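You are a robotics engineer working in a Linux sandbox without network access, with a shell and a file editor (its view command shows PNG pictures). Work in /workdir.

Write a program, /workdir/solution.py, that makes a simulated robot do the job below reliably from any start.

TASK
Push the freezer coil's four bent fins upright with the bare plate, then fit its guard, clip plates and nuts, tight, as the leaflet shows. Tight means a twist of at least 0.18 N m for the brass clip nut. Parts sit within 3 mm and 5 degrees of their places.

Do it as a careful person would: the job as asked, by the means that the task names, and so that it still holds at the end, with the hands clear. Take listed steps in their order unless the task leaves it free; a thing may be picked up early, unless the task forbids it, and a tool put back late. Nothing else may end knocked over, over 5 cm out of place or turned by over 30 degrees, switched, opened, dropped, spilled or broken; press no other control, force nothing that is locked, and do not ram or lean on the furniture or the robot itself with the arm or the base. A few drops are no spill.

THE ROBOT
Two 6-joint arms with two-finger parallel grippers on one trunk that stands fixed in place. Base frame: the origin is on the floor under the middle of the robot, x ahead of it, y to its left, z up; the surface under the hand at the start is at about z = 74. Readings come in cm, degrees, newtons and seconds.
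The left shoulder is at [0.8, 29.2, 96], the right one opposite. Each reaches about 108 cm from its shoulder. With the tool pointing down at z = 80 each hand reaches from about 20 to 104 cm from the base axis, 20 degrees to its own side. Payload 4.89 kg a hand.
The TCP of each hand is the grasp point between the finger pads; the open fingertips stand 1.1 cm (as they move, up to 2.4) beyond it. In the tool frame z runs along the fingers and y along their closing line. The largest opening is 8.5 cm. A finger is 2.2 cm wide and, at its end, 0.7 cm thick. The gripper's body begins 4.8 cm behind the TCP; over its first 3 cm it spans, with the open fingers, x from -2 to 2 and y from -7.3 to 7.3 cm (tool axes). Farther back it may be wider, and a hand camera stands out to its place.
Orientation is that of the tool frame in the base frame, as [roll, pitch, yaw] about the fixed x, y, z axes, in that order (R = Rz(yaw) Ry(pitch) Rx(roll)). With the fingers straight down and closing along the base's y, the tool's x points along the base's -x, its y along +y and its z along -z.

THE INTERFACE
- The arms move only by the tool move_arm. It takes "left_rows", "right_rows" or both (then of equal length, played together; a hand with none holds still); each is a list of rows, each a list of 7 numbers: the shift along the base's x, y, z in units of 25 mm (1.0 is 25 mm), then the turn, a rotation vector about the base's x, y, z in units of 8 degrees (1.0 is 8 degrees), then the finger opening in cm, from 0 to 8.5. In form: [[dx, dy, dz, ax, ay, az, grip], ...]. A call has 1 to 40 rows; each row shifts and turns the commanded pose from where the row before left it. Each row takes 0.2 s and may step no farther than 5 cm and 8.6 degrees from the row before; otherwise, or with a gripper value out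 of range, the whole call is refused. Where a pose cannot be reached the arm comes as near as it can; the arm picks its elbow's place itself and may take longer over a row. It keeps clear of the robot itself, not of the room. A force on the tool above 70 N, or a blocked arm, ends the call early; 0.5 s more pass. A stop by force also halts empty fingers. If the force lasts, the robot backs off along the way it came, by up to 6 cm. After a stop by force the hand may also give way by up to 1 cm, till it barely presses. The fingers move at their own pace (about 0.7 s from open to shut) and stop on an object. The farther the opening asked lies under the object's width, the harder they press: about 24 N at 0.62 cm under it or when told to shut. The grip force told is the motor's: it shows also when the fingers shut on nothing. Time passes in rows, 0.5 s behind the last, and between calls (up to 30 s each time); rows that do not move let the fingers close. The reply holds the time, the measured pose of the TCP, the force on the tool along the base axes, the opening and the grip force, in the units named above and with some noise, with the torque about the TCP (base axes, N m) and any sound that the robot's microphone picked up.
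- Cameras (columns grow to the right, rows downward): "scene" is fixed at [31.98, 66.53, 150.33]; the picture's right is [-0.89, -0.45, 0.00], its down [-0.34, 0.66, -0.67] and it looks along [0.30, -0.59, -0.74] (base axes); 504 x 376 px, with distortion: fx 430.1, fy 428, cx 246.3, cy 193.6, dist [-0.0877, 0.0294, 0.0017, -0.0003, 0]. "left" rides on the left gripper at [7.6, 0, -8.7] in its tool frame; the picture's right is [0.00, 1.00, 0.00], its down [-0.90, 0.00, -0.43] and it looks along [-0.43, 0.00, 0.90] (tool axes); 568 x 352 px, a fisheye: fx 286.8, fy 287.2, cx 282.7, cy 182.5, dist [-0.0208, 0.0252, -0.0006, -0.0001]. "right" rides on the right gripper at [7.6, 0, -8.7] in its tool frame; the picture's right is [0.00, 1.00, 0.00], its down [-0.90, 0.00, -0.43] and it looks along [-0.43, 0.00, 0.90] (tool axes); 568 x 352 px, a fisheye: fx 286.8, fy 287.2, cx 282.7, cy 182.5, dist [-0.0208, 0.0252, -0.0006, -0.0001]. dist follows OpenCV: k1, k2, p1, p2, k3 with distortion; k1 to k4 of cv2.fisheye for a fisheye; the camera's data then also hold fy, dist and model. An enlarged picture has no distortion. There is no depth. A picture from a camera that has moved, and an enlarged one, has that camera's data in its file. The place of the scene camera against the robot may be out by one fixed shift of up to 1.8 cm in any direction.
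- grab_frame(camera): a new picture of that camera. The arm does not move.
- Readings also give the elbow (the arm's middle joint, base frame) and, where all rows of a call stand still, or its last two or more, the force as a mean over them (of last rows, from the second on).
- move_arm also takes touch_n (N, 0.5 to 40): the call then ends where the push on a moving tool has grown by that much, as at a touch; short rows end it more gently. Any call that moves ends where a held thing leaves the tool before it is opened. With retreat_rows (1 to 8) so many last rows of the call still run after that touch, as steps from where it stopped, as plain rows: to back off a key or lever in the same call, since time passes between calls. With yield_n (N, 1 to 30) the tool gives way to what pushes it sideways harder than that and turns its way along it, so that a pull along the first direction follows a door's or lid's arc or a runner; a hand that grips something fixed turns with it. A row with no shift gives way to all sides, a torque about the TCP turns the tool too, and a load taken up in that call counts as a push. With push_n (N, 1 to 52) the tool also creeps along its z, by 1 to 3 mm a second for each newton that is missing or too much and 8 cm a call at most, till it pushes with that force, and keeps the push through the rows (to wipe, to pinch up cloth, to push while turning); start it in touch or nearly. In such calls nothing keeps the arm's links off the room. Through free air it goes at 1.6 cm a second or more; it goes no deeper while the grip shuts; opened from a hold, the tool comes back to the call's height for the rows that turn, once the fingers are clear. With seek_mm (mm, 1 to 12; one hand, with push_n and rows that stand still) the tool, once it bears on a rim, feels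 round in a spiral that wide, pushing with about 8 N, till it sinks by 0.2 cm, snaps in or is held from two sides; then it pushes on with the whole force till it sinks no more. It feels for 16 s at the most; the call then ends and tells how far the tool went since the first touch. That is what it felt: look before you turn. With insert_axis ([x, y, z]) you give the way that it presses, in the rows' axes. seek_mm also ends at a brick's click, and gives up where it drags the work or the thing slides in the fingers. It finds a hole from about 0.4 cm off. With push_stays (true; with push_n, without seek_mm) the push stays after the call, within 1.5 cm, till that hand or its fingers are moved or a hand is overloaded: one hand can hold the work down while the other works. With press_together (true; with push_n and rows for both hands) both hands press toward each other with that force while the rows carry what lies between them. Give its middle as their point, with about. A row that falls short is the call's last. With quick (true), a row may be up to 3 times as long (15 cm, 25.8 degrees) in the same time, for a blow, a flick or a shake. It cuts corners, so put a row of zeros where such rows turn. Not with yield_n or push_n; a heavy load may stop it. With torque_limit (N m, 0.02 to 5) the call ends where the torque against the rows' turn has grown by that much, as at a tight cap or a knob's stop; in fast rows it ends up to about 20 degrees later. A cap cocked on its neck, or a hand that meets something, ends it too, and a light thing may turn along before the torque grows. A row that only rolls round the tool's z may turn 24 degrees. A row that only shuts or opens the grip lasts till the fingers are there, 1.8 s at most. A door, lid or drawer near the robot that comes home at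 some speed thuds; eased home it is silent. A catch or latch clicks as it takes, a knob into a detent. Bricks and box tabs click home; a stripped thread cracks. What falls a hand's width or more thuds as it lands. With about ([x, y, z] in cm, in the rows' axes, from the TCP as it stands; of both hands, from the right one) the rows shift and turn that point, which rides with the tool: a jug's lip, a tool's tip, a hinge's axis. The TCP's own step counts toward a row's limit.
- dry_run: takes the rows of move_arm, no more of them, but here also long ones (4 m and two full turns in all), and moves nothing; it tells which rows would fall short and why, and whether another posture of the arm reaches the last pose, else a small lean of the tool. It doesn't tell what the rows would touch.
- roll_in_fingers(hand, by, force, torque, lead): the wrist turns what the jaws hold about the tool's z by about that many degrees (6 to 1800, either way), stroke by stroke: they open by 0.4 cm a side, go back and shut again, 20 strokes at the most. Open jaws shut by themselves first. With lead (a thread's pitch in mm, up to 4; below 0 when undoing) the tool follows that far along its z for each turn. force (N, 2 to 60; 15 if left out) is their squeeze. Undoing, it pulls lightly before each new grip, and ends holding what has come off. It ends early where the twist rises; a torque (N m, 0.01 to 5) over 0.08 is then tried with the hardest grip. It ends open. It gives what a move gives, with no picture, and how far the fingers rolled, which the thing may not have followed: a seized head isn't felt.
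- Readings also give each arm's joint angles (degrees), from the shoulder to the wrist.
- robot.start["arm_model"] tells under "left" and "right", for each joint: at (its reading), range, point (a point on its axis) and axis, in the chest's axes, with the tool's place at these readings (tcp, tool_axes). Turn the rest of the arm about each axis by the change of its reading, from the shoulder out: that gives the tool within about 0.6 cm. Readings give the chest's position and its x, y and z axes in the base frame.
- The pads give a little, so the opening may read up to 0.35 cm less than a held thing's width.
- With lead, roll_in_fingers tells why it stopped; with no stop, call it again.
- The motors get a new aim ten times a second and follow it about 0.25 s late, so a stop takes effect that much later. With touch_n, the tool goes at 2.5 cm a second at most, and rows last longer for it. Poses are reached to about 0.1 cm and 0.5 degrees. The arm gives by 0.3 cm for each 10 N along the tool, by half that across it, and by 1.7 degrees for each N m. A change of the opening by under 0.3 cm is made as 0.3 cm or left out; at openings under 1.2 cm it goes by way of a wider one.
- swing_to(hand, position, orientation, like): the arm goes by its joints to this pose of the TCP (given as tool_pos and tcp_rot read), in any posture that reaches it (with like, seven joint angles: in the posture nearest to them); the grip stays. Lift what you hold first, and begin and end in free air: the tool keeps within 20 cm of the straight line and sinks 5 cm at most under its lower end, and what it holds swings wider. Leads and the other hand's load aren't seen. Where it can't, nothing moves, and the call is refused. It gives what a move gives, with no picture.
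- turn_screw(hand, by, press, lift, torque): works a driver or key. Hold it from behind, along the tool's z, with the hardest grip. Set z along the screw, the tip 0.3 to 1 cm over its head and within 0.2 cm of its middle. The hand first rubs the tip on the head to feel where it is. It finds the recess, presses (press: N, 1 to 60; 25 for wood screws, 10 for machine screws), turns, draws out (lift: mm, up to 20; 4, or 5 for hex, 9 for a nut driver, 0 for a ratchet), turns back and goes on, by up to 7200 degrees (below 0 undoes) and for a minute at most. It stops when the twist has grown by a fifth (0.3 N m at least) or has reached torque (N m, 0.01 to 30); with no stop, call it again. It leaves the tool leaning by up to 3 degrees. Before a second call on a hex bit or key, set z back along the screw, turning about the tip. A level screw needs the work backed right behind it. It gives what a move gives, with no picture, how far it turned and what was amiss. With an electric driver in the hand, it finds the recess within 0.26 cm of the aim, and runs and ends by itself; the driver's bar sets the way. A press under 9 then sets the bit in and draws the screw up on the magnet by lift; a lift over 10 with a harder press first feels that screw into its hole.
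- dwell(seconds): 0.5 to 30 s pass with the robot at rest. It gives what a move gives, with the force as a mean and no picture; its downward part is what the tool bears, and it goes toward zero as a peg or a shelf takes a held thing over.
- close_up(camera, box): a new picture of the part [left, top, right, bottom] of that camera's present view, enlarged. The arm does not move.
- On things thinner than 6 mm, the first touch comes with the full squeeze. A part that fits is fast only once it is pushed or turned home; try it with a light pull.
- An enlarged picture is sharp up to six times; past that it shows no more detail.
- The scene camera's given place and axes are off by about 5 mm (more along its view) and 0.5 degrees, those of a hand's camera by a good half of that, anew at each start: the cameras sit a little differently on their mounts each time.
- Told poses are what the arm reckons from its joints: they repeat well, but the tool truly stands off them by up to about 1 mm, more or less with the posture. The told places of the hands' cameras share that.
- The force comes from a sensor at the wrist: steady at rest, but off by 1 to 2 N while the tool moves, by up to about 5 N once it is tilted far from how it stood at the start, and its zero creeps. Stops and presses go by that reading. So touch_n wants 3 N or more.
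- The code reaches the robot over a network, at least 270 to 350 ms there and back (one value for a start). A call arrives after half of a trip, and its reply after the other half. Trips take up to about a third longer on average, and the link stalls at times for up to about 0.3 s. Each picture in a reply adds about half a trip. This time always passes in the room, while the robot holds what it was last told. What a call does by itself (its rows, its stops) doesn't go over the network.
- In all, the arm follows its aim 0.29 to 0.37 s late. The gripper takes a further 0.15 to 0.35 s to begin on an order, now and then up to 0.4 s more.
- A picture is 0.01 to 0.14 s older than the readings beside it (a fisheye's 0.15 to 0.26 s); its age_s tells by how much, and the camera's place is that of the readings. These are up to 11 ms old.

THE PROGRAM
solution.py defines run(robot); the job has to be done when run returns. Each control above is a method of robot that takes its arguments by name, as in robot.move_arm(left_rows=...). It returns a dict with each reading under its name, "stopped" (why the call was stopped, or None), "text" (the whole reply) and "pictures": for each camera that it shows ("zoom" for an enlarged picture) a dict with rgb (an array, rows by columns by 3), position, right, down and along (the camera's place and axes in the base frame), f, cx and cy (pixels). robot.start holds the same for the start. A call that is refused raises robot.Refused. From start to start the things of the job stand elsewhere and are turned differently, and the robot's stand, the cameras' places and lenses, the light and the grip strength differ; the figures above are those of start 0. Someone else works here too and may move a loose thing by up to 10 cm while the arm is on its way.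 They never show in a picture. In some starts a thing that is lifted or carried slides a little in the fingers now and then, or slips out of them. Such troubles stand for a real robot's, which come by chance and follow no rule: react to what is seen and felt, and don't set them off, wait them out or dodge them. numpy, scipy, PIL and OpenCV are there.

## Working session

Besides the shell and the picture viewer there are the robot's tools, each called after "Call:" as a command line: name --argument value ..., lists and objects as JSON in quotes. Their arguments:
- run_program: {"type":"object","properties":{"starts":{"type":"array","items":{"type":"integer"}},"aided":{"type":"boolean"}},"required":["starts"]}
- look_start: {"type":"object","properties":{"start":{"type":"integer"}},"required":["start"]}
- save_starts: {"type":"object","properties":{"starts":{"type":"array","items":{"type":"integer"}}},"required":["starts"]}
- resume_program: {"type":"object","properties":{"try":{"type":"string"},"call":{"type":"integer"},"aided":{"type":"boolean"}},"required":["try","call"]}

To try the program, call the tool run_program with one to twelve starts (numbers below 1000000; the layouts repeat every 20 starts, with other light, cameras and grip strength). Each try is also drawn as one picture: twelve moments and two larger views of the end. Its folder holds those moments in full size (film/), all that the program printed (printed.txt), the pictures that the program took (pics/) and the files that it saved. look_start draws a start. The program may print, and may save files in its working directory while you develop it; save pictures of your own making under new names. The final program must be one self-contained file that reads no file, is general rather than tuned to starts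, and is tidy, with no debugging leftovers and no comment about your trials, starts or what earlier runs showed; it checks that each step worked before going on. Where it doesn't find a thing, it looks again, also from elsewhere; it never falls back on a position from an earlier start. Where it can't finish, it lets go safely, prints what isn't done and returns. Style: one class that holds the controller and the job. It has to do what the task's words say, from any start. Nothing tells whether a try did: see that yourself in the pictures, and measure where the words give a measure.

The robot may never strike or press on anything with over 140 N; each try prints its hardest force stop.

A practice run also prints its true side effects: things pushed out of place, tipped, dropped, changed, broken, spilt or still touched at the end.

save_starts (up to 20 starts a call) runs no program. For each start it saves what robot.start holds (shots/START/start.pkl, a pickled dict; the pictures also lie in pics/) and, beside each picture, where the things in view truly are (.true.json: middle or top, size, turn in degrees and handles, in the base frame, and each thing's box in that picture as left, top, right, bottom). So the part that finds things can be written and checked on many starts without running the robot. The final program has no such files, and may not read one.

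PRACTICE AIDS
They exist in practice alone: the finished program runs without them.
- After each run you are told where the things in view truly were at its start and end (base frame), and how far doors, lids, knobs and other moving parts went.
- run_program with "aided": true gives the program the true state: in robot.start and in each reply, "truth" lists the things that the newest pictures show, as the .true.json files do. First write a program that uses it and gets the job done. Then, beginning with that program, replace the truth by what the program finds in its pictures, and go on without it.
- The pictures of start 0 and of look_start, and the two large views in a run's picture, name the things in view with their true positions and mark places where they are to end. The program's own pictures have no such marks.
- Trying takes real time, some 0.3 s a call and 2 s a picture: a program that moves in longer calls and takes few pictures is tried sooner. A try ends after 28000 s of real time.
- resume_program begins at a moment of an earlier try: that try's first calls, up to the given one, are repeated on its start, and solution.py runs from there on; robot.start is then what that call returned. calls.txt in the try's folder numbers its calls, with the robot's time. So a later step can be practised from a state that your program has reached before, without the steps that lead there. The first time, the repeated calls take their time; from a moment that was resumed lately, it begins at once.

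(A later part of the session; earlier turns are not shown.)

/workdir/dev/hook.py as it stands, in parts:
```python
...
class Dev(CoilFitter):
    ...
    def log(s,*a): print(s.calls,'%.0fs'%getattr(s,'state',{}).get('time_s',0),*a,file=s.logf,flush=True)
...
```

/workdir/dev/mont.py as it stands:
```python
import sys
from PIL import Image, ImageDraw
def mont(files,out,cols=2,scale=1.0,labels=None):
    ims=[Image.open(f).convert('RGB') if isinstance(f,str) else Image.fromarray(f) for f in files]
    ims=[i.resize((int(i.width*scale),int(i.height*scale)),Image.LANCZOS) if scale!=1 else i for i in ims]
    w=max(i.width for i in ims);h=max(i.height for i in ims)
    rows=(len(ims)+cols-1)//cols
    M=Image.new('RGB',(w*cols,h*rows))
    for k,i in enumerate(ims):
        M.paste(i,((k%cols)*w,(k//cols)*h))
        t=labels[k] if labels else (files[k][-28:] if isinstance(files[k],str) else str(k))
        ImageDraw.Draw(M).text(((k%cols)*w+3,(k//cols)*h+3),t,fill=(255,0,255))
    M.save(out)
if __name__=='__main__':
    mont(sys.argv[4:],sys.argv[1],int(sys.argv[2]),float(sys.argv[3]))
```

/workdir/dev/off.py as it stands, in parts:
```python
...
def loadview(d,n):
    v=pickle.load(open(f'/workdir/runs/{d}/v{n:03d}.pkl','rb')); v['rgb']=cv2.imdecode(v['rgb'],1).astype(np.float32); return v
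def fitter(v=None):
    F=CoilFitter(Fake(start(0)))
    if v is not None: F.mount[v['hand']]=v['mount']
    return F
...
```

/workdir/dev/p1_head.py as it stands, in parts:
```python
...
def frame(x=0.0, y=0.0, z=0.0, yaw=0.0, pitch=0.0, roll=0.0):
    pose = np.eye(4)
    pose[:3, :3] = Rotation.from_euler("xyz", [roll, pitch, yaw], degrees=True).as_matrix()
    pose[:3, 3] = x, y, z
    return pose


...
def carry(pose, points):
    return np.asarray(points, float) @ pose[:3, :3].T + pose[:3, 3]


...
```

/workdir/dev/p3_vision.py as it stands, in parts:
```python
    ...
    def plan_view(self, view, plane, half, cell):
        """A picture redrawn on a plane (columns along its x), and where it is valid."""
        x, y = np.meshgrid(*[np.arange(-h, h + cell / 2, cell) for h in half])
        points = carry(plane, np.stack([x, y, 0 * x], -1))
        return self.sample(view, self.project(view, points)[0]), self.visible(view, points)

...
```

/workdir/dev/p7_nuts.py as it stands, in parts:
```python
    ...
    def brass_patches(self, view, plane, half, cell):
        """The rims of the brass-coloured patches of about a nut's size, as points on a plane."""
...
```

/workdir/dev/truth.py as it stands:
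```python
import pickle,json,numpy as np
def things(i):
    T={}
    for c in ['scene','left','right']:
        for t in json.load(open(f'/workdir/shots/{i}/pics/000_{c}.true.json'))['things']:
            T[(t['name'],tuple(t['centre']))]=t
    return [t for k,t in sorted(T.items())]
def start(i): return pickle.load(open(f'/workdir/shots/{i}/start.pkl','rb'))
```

```bash
cd /workdir && cat > /tmp/m.py <<'E'
exec(open('dev/off.py').read())
ims=[]
for s,n,xy,half,cell in((26,51,(5.9,-26.5),3.5,.08),(37,50,(-4.7,-26.7),3.5,.08),(39,59,(21.1,-24.5),3.5,.03),(39,60,(21.1,-24.5),3.5,.03),(35,52,(-18.6,-2.4),3.5,.03),(35,53,(-18.6,-2.4),3.5,.03),(37,54,(13.4,-31.6),3.5,.03),(37,55,(13.4,-31.6),3.5,.03)):
    v=loadview(f'014_start{s}',n);F=fitter(v);pl=v['coil']@frame(*xy,-6)
    im=F.plan_view(v,pl,(half,half),cell)[0]
    print(s,n,im[im.shape[0]//2,::im.shape[0]//12].astype(int).tolist()[3:10]) if cell>.05 else 0
    im=im.astype(np.uint8).copy()
    for p in F.brass_patches(v,pl,half,cell):
        q=np.rint((carry(inv(pl),p)[:,:2]+half)/cell).astype(int); im[q[:,1],q[:,0]]=(255,0,255)
    ims.append(cv2.resize(im,(300,300),interpolation=cv2.INTER_NEAREST))
mont(ims,'/tmp/a.png',4)
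E
python3 /tmp/m.py
```

```text
26 51 [[54, 71, 63], [31, 38, 29], [224, 219, 131], [223, 224, 153], [43, 31, 2], [225, 226, 184], [222, 223, 187]]
37 50 [[43, 58, 46], [52, 59, 22], [242, 246, 239], [238, 245, 239], [71, 53, 1], [240, 246, 231], [236, 242, 228]]
```

View /tmp/a.png

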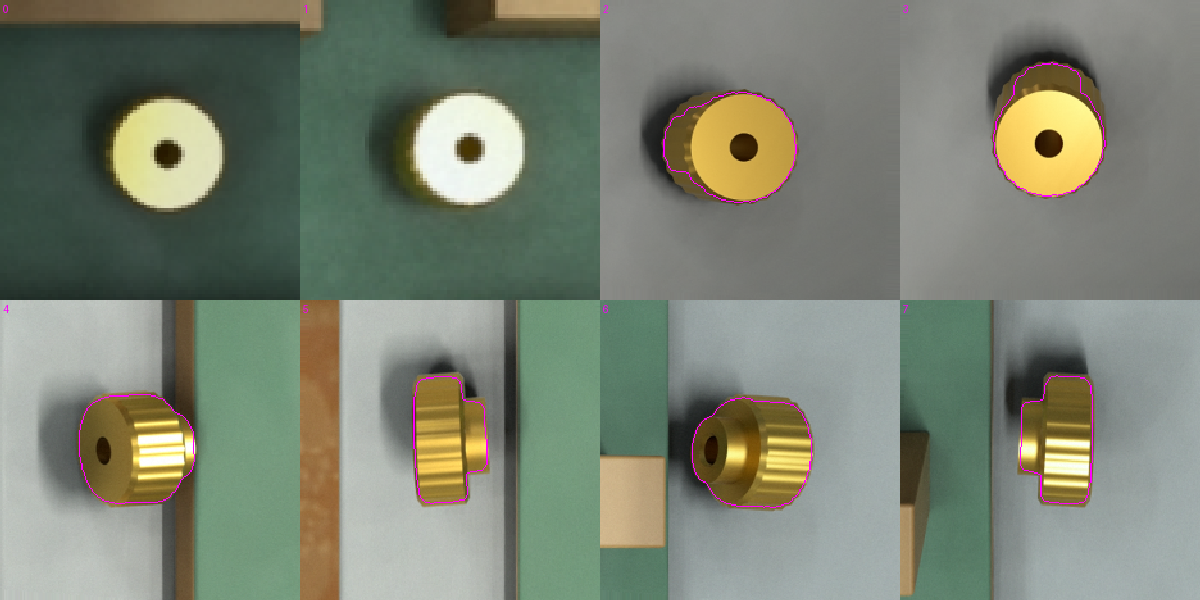

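```bash
cd /workdir && cat > /tmp/c.py <<'E'
exec(open('dev/off.py').read())
it=[]
for s in(25,26,35,37,38,39):
    b=57 if s==39 else 52
    it+=[(f'014_start{s}',b+k) for k in range(4)]
for s in(25,26,35,37,38,39): it+=[(f'014_start{s}',56 if s==39 else 51)]
it+=[('014_start38',50),('014_start35',49)]
def brass(rgb):
    r,g,b=np.moveaxis(np.log(cv2.GaussianBlur(rgb,(0,0),1.0)+10),2,0)
    f=(g-b)-np.maximum(1.4*(r-g),0.55*(g-r))
    return f-np.median(f)
ims=[]
for d,n in it:
    v=loadview(d,n)
    ims.append(cv2.applyColorMap((np.clip(brass(v['rgb'])/0.5,0,1)*255).astype(np.uint8),cv2.COLORMAP_TURBO)[...,::-1].copy())
mont(ims,'/tmp/a.png',8,0.35)
E
python3 /tmp/c.py
```

```text
(no output)
```

View /tmp/a.png

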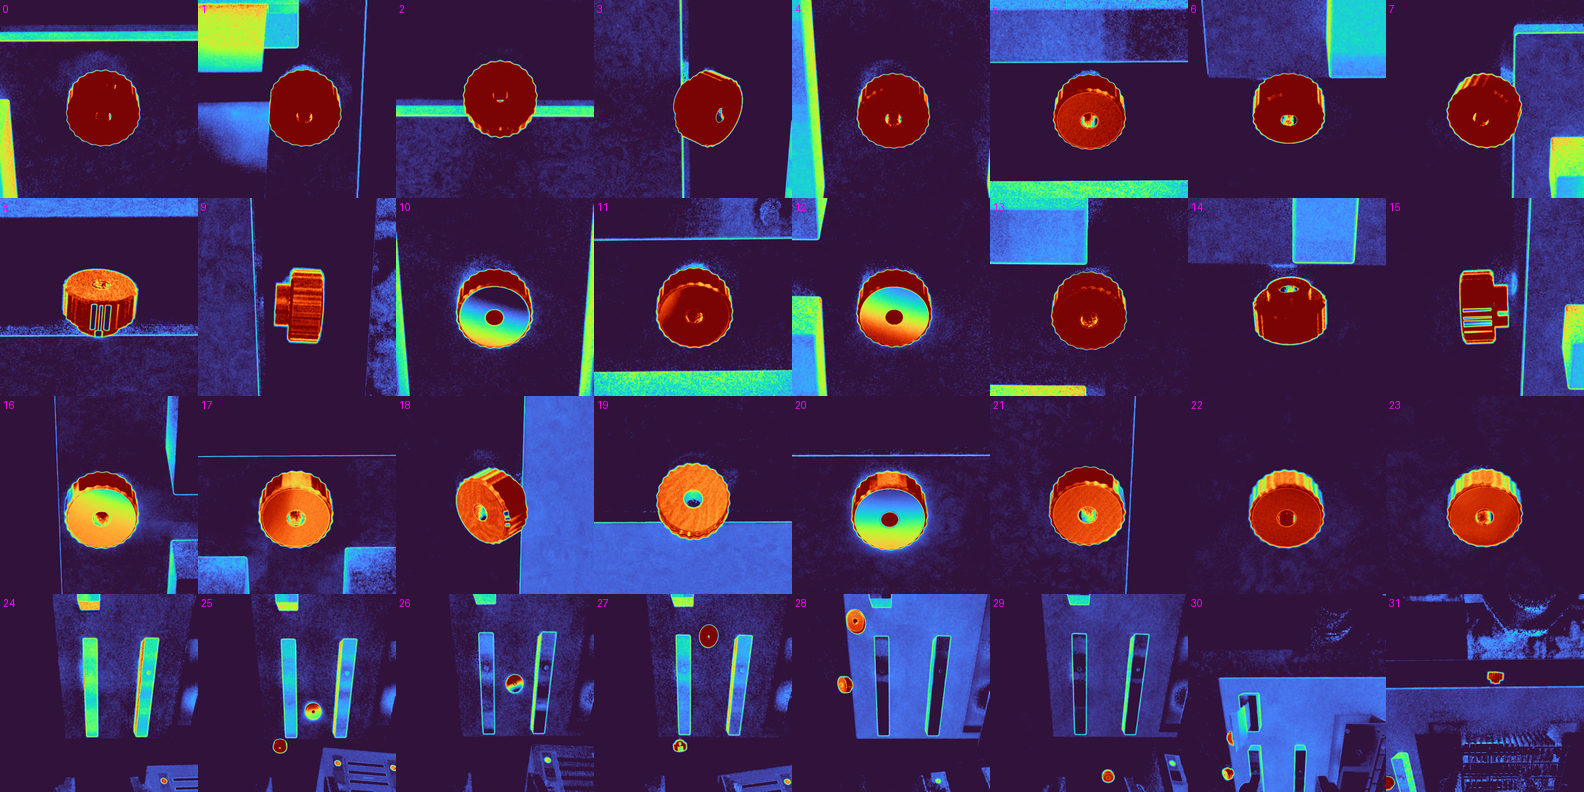

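```bash
cd /workdir && cat > /tmp/w.py <<'E'
exec(open('dev/off.py').read())
def cast(rgb):
    px=rgb.reshape(-1,3).astype(float); px=np.log(px[(px.min(1)>50)&(px.max(1)<220)]+10)
    t=px-px[:,1:2]; c=np.zeros(3)
    for r in(0.2,0.15,0.1,0.07): c=np.median(t[norm(t-c,axis=1)<r],0)
    return c
for s in(25,26,35,37,38,39):
    b=54 if s==39 else 49
    print(s,[cast(loadview(f'014_start{s}',b+k)['rgb'])[::2] for k in range(3)],[cast(loadview(f'014_start{s}',n)['rgb'])[::2] for n in(10,11)])
print([np.round(cast(start(i)['pictures']['right']['rgb'])[::2],2).tolist() for i in range(20)])
E
python3 /tmp/w.py
```

```text
25 [array([-0.11,  0.02]), array([-0.11,  0.02]), array([-0.11,  0.02])] [array([-0.11,  0.01]), array([-0.11,  0.01])]
26 [array([-0.08,  0.02]), array([-0.08,  0.02]), array([-0.08,  0.02])] [array([-0.08,  0.01]), array([-0.08,  0.01])]
35 [array([-0.03, -0.03]), array([-0.03, -0.03]), array([-0.03, -0.03])] [array([-0.03, -0.04]), array([-0.03, -0.04])]
37 [array([-0.06, -0.01]), array([-0.07, -0.01]), array([-0.06, -0.01])] [array([-0.07, -0.01]), array([-0.07, -0.02])]
38 [array([ 0.02, -0.03]), array([ 0.02, -0.03]), array([ 0.02, -0.03])] [array([ 0.02, -0.04]), array([ 0.01, -0.05])]
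39 [array([-0.01, -0.03]), array([-0.01, -0.03]), array([-0.01, -0.03])] [array([-0.01, -0.04]), array([-0.01, -0.04])]
[[-0.06, 0.0], [-0.02, -0.02], [-0.04, 0.02], [-0.06, 0.02], [-0.06, -0.02], [-0.06, 0.04], [0.01, -0.03], [-0.02, -0.02], [-0.01, -0.02], [0.04, -0.11], [0.01, -0.02], [-0.07, 0.0], [-0.06, 0.04], [-0.03, -0.02], [-0.01, -0.03], [-0.08, -0.02], [-0.04, -0.01], [0.01, -0.03], [-0.03, 0.05], [0.04, -0.09]]
```

```bash
cd /workdir && tail -32 runs/012_start0/log.txt | grep -v look | cut -c1-260; echo; cat runs/013_start0/log.txt | grep -v look | cut -c1-420 | tail; ls runs/013_start0
```

```text
202 403s T [[-0.99  0.16 -0.01 52.91]
 [ 0.16  0.99  0.   -5.81]
 [ 0.01 -0.   -1.   95.79]
 [ 0.    0.    0.    1.  ]]
203 403s    . move l  [ 39.92  45.22 110.04] [179.8   0.1 179.8] F [-0.2, -0.2, -0.4] T [0.04, -0.04, -0.03] op 2.4 0.1  
204 408s    . move r  [ 48.97 -10.8   93.21] [179.9  -0.4 111. ] F [-0.3, 0.8, 0.9] T [-0.1, -0.04, 0.01] op 4.04 0.1  
206 411s    . move r  [ 48.63 -13.47  93.2 ] [ 179.8   -0.2 -129.2] F [0.0, 0.3, 0.5] T [-0.01, 0.02, 0.0] op 4.04 0.0  
207 417s fit NUT_FACE [55, 56] share 0.53 at [ 49.54 -12.26  75.01] yaw -9.05 step [-0.01  0.04  0.19] [-0. -0.  0.] 
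208 417s    . move r  [ 49.47 -12.29  93.  ] [-179.9    0.   -99. ] F [-0.9, 0.2, 0.6] T [-0.01, -0.13, 0.0] op 4.04 0.1  
209 420s    . move r  [ 49.47 -12.31  80.8 ] [-179.9    0.   -99. ] F [-0.3, 0.5, 0.7] T [-0.06, -0.06, -0.01] op 4.04 0.1  
210 422s    . move r {'touch_n': 3.5} [ 49.51 -12.31  80.26] [-179.8   -0.1  -99.1] F [0.0, 0.8, 0.9] T [-0.1, 0.02, -0.01] op 4.04 0.1 stopped in row 3 (right hand): the force on the tool changed by as much as was asked; the commanded pose now lies on the row
211 424s    . move r  [ 49.52 -12.31  80.27] [-179.9    0.   -99. ] F [0.3, 0.5, 0.7] T [-0.05, 0.05, -0.01] op 2.12 0.1  
212 426s    . move r  [ 49.5  -12.32  83.29] [-179.9    0.   -99.1] F [-0.6, 0.4, 0.4] T [-0.02, -0.09, 0.0] op 2.12 0.0  
213 428s fit NUT_FACE [57] share 0.00 at [ 49.5  -12.32  80.49] yaw -9.10 step [0. 0. 0.] [ 0. -0.  0.] 
214 428s    . move r  [ 49.45 -12.33  88.99] [180.   -0.2 -99. ] F [-0.1, 0.1, 0.4] T [0.01, -0.03, -0.02] op 2.12 0.0  
215 430s    . move r  [61.46 10.44 88.96] [-179.7    0.   171. ] F [-0.6, 0.1, 0.6] T [0.0, -0.1, 0.0] op 2.12 0.1  
216 434s    . move r  [61.44 10.45 86.63] [-179.8    0.   171. ] F [-0.4, 0.4, 1.0] T [-0.03, -0.05, -0.01] op 2.12 0.1  
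217 436s fit NUT_FACE [58] share 0.41 at [61.19 10.38 83.8 ] yaw -99.00 step [ 0.1  -0.24 -0.03] [-0. -0.  0.] 
218 436s    . move r  [61.71 10.45 86.31] [-179.8    0.   171. ] F [-0.1, -0.2, 1.0] T [0.04, -0.01, -0.01] op 2.12 0.0  
218 438s CHECKPOINT hover
219 438s    . move r {'touch_n': 3.5} [61.7  10.45 85.47] [-179.7    0.   171. ] F [-0.6, 0.2, 0.7] T [-0.01, -0.09, 0.01] op 2.12 0.2  
219 440s short 0.019950863573171773
220 440s CHECKPOINT on
221 440s    . roll r {'by': 720, 'lead': 1.0, 'torque': 0.25} [61.7  10.45 85.48] [-179.8    0.   171. ] F [-0.2, 0.2, 0.7] T [0.0, -0.04, 0.01] op 0.0 17.7 the jaws are shut, and hold nothing ['fingers rolled: 0.0', 'strokes: 0', 'stopped: the jaws are shut, 
221 443s z [0.05 0.04 0.83]
223 443s    . move r  [61.67 10.44 91.41] [-179.7    0.   171. ] F [-0.5, 0.4, 0.0] T [-0.04, -0.07, -0.01] op 4.0 0.0  

211 418s    . move r {'touch_n': 3.5} [61.46 10.43 85.4 ] [180.   -0.2 171. ] F [0.2, 0.8, -0.9] T [-0.03, -0.01, 0.03] op 2.64 18.5 stopped in row 7 (right hand): the force on the tool changed by as much as was asked; the commanded pose now lies on the row's line, as far along as the tool got ["stopped in row 7 (right hand): the force on the tool changed by as much as was asked; the commanded pose now lies on the ro
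211 420s short 0.056870311538503415
212 420s CHECKPOINT on
213 420s    . roll r {'by': 720, 'lead': 1.0, 'torque': 0.25} [61.4  10.43 85.84] [179.9  -0.4 171. ] F [-0.3, 0.3, 0.5] T [-0.03, -0.04, -0.01] op 3.96 0.1  ['fingers rolled: 720.0', 'strokes: 6']
213 473s z [-0.09 -0.03  1.3 ]
215 473s    . roll r {'by': 1800, 'lead': 1.0, 'torque': 0.25} [61.43 10.38 85.63] [-179.8   -0.7   61.4] F [-0.4, 0.4, 0.3] T [-0.05, -0.08, -0.02] op 4.04 0.2  ['fingers rolled: 1010.0', 'strokes: 7']
215 540s z [0.02 0.04 1.09]
217 540s    . roll r {'by': 1800, 'lead': 1.0, 'torque': 0.25} [61.46 10.41 85.59] [ 179.3    0.4 -133.7] F [-0.1, 0.5, 0.3] T [-0.07, 0.01, 0.0] op 3.96 0.2 the twist at the wrist rose to the torque asked for ['fingers rolled: 542.0', 'strokes: 6', 'stopped: the twist at the wrist rose to the torque asked for']
217 597s z [ 0.01 -0.05  1.05]
219 597s    . move r  [61.44 10.4  91.61] [ 179.3    0.4 -133.7] F [-0.3, 0.1, 0.0] T [0.0, -0.04, 0.0] op 3.96 0.0  
calls.txt
ck_hover.txt
ck_on.txt
f054.pkl
f055.pkl
f056.pkl
film
film.png
log.txt
pics
printed.txt
solution.py
v053.pkl
v054.pkl
v055.pkl
v056.pkl
v057.pkl
v058.pkl
v059.pkl
v060.pkl
```

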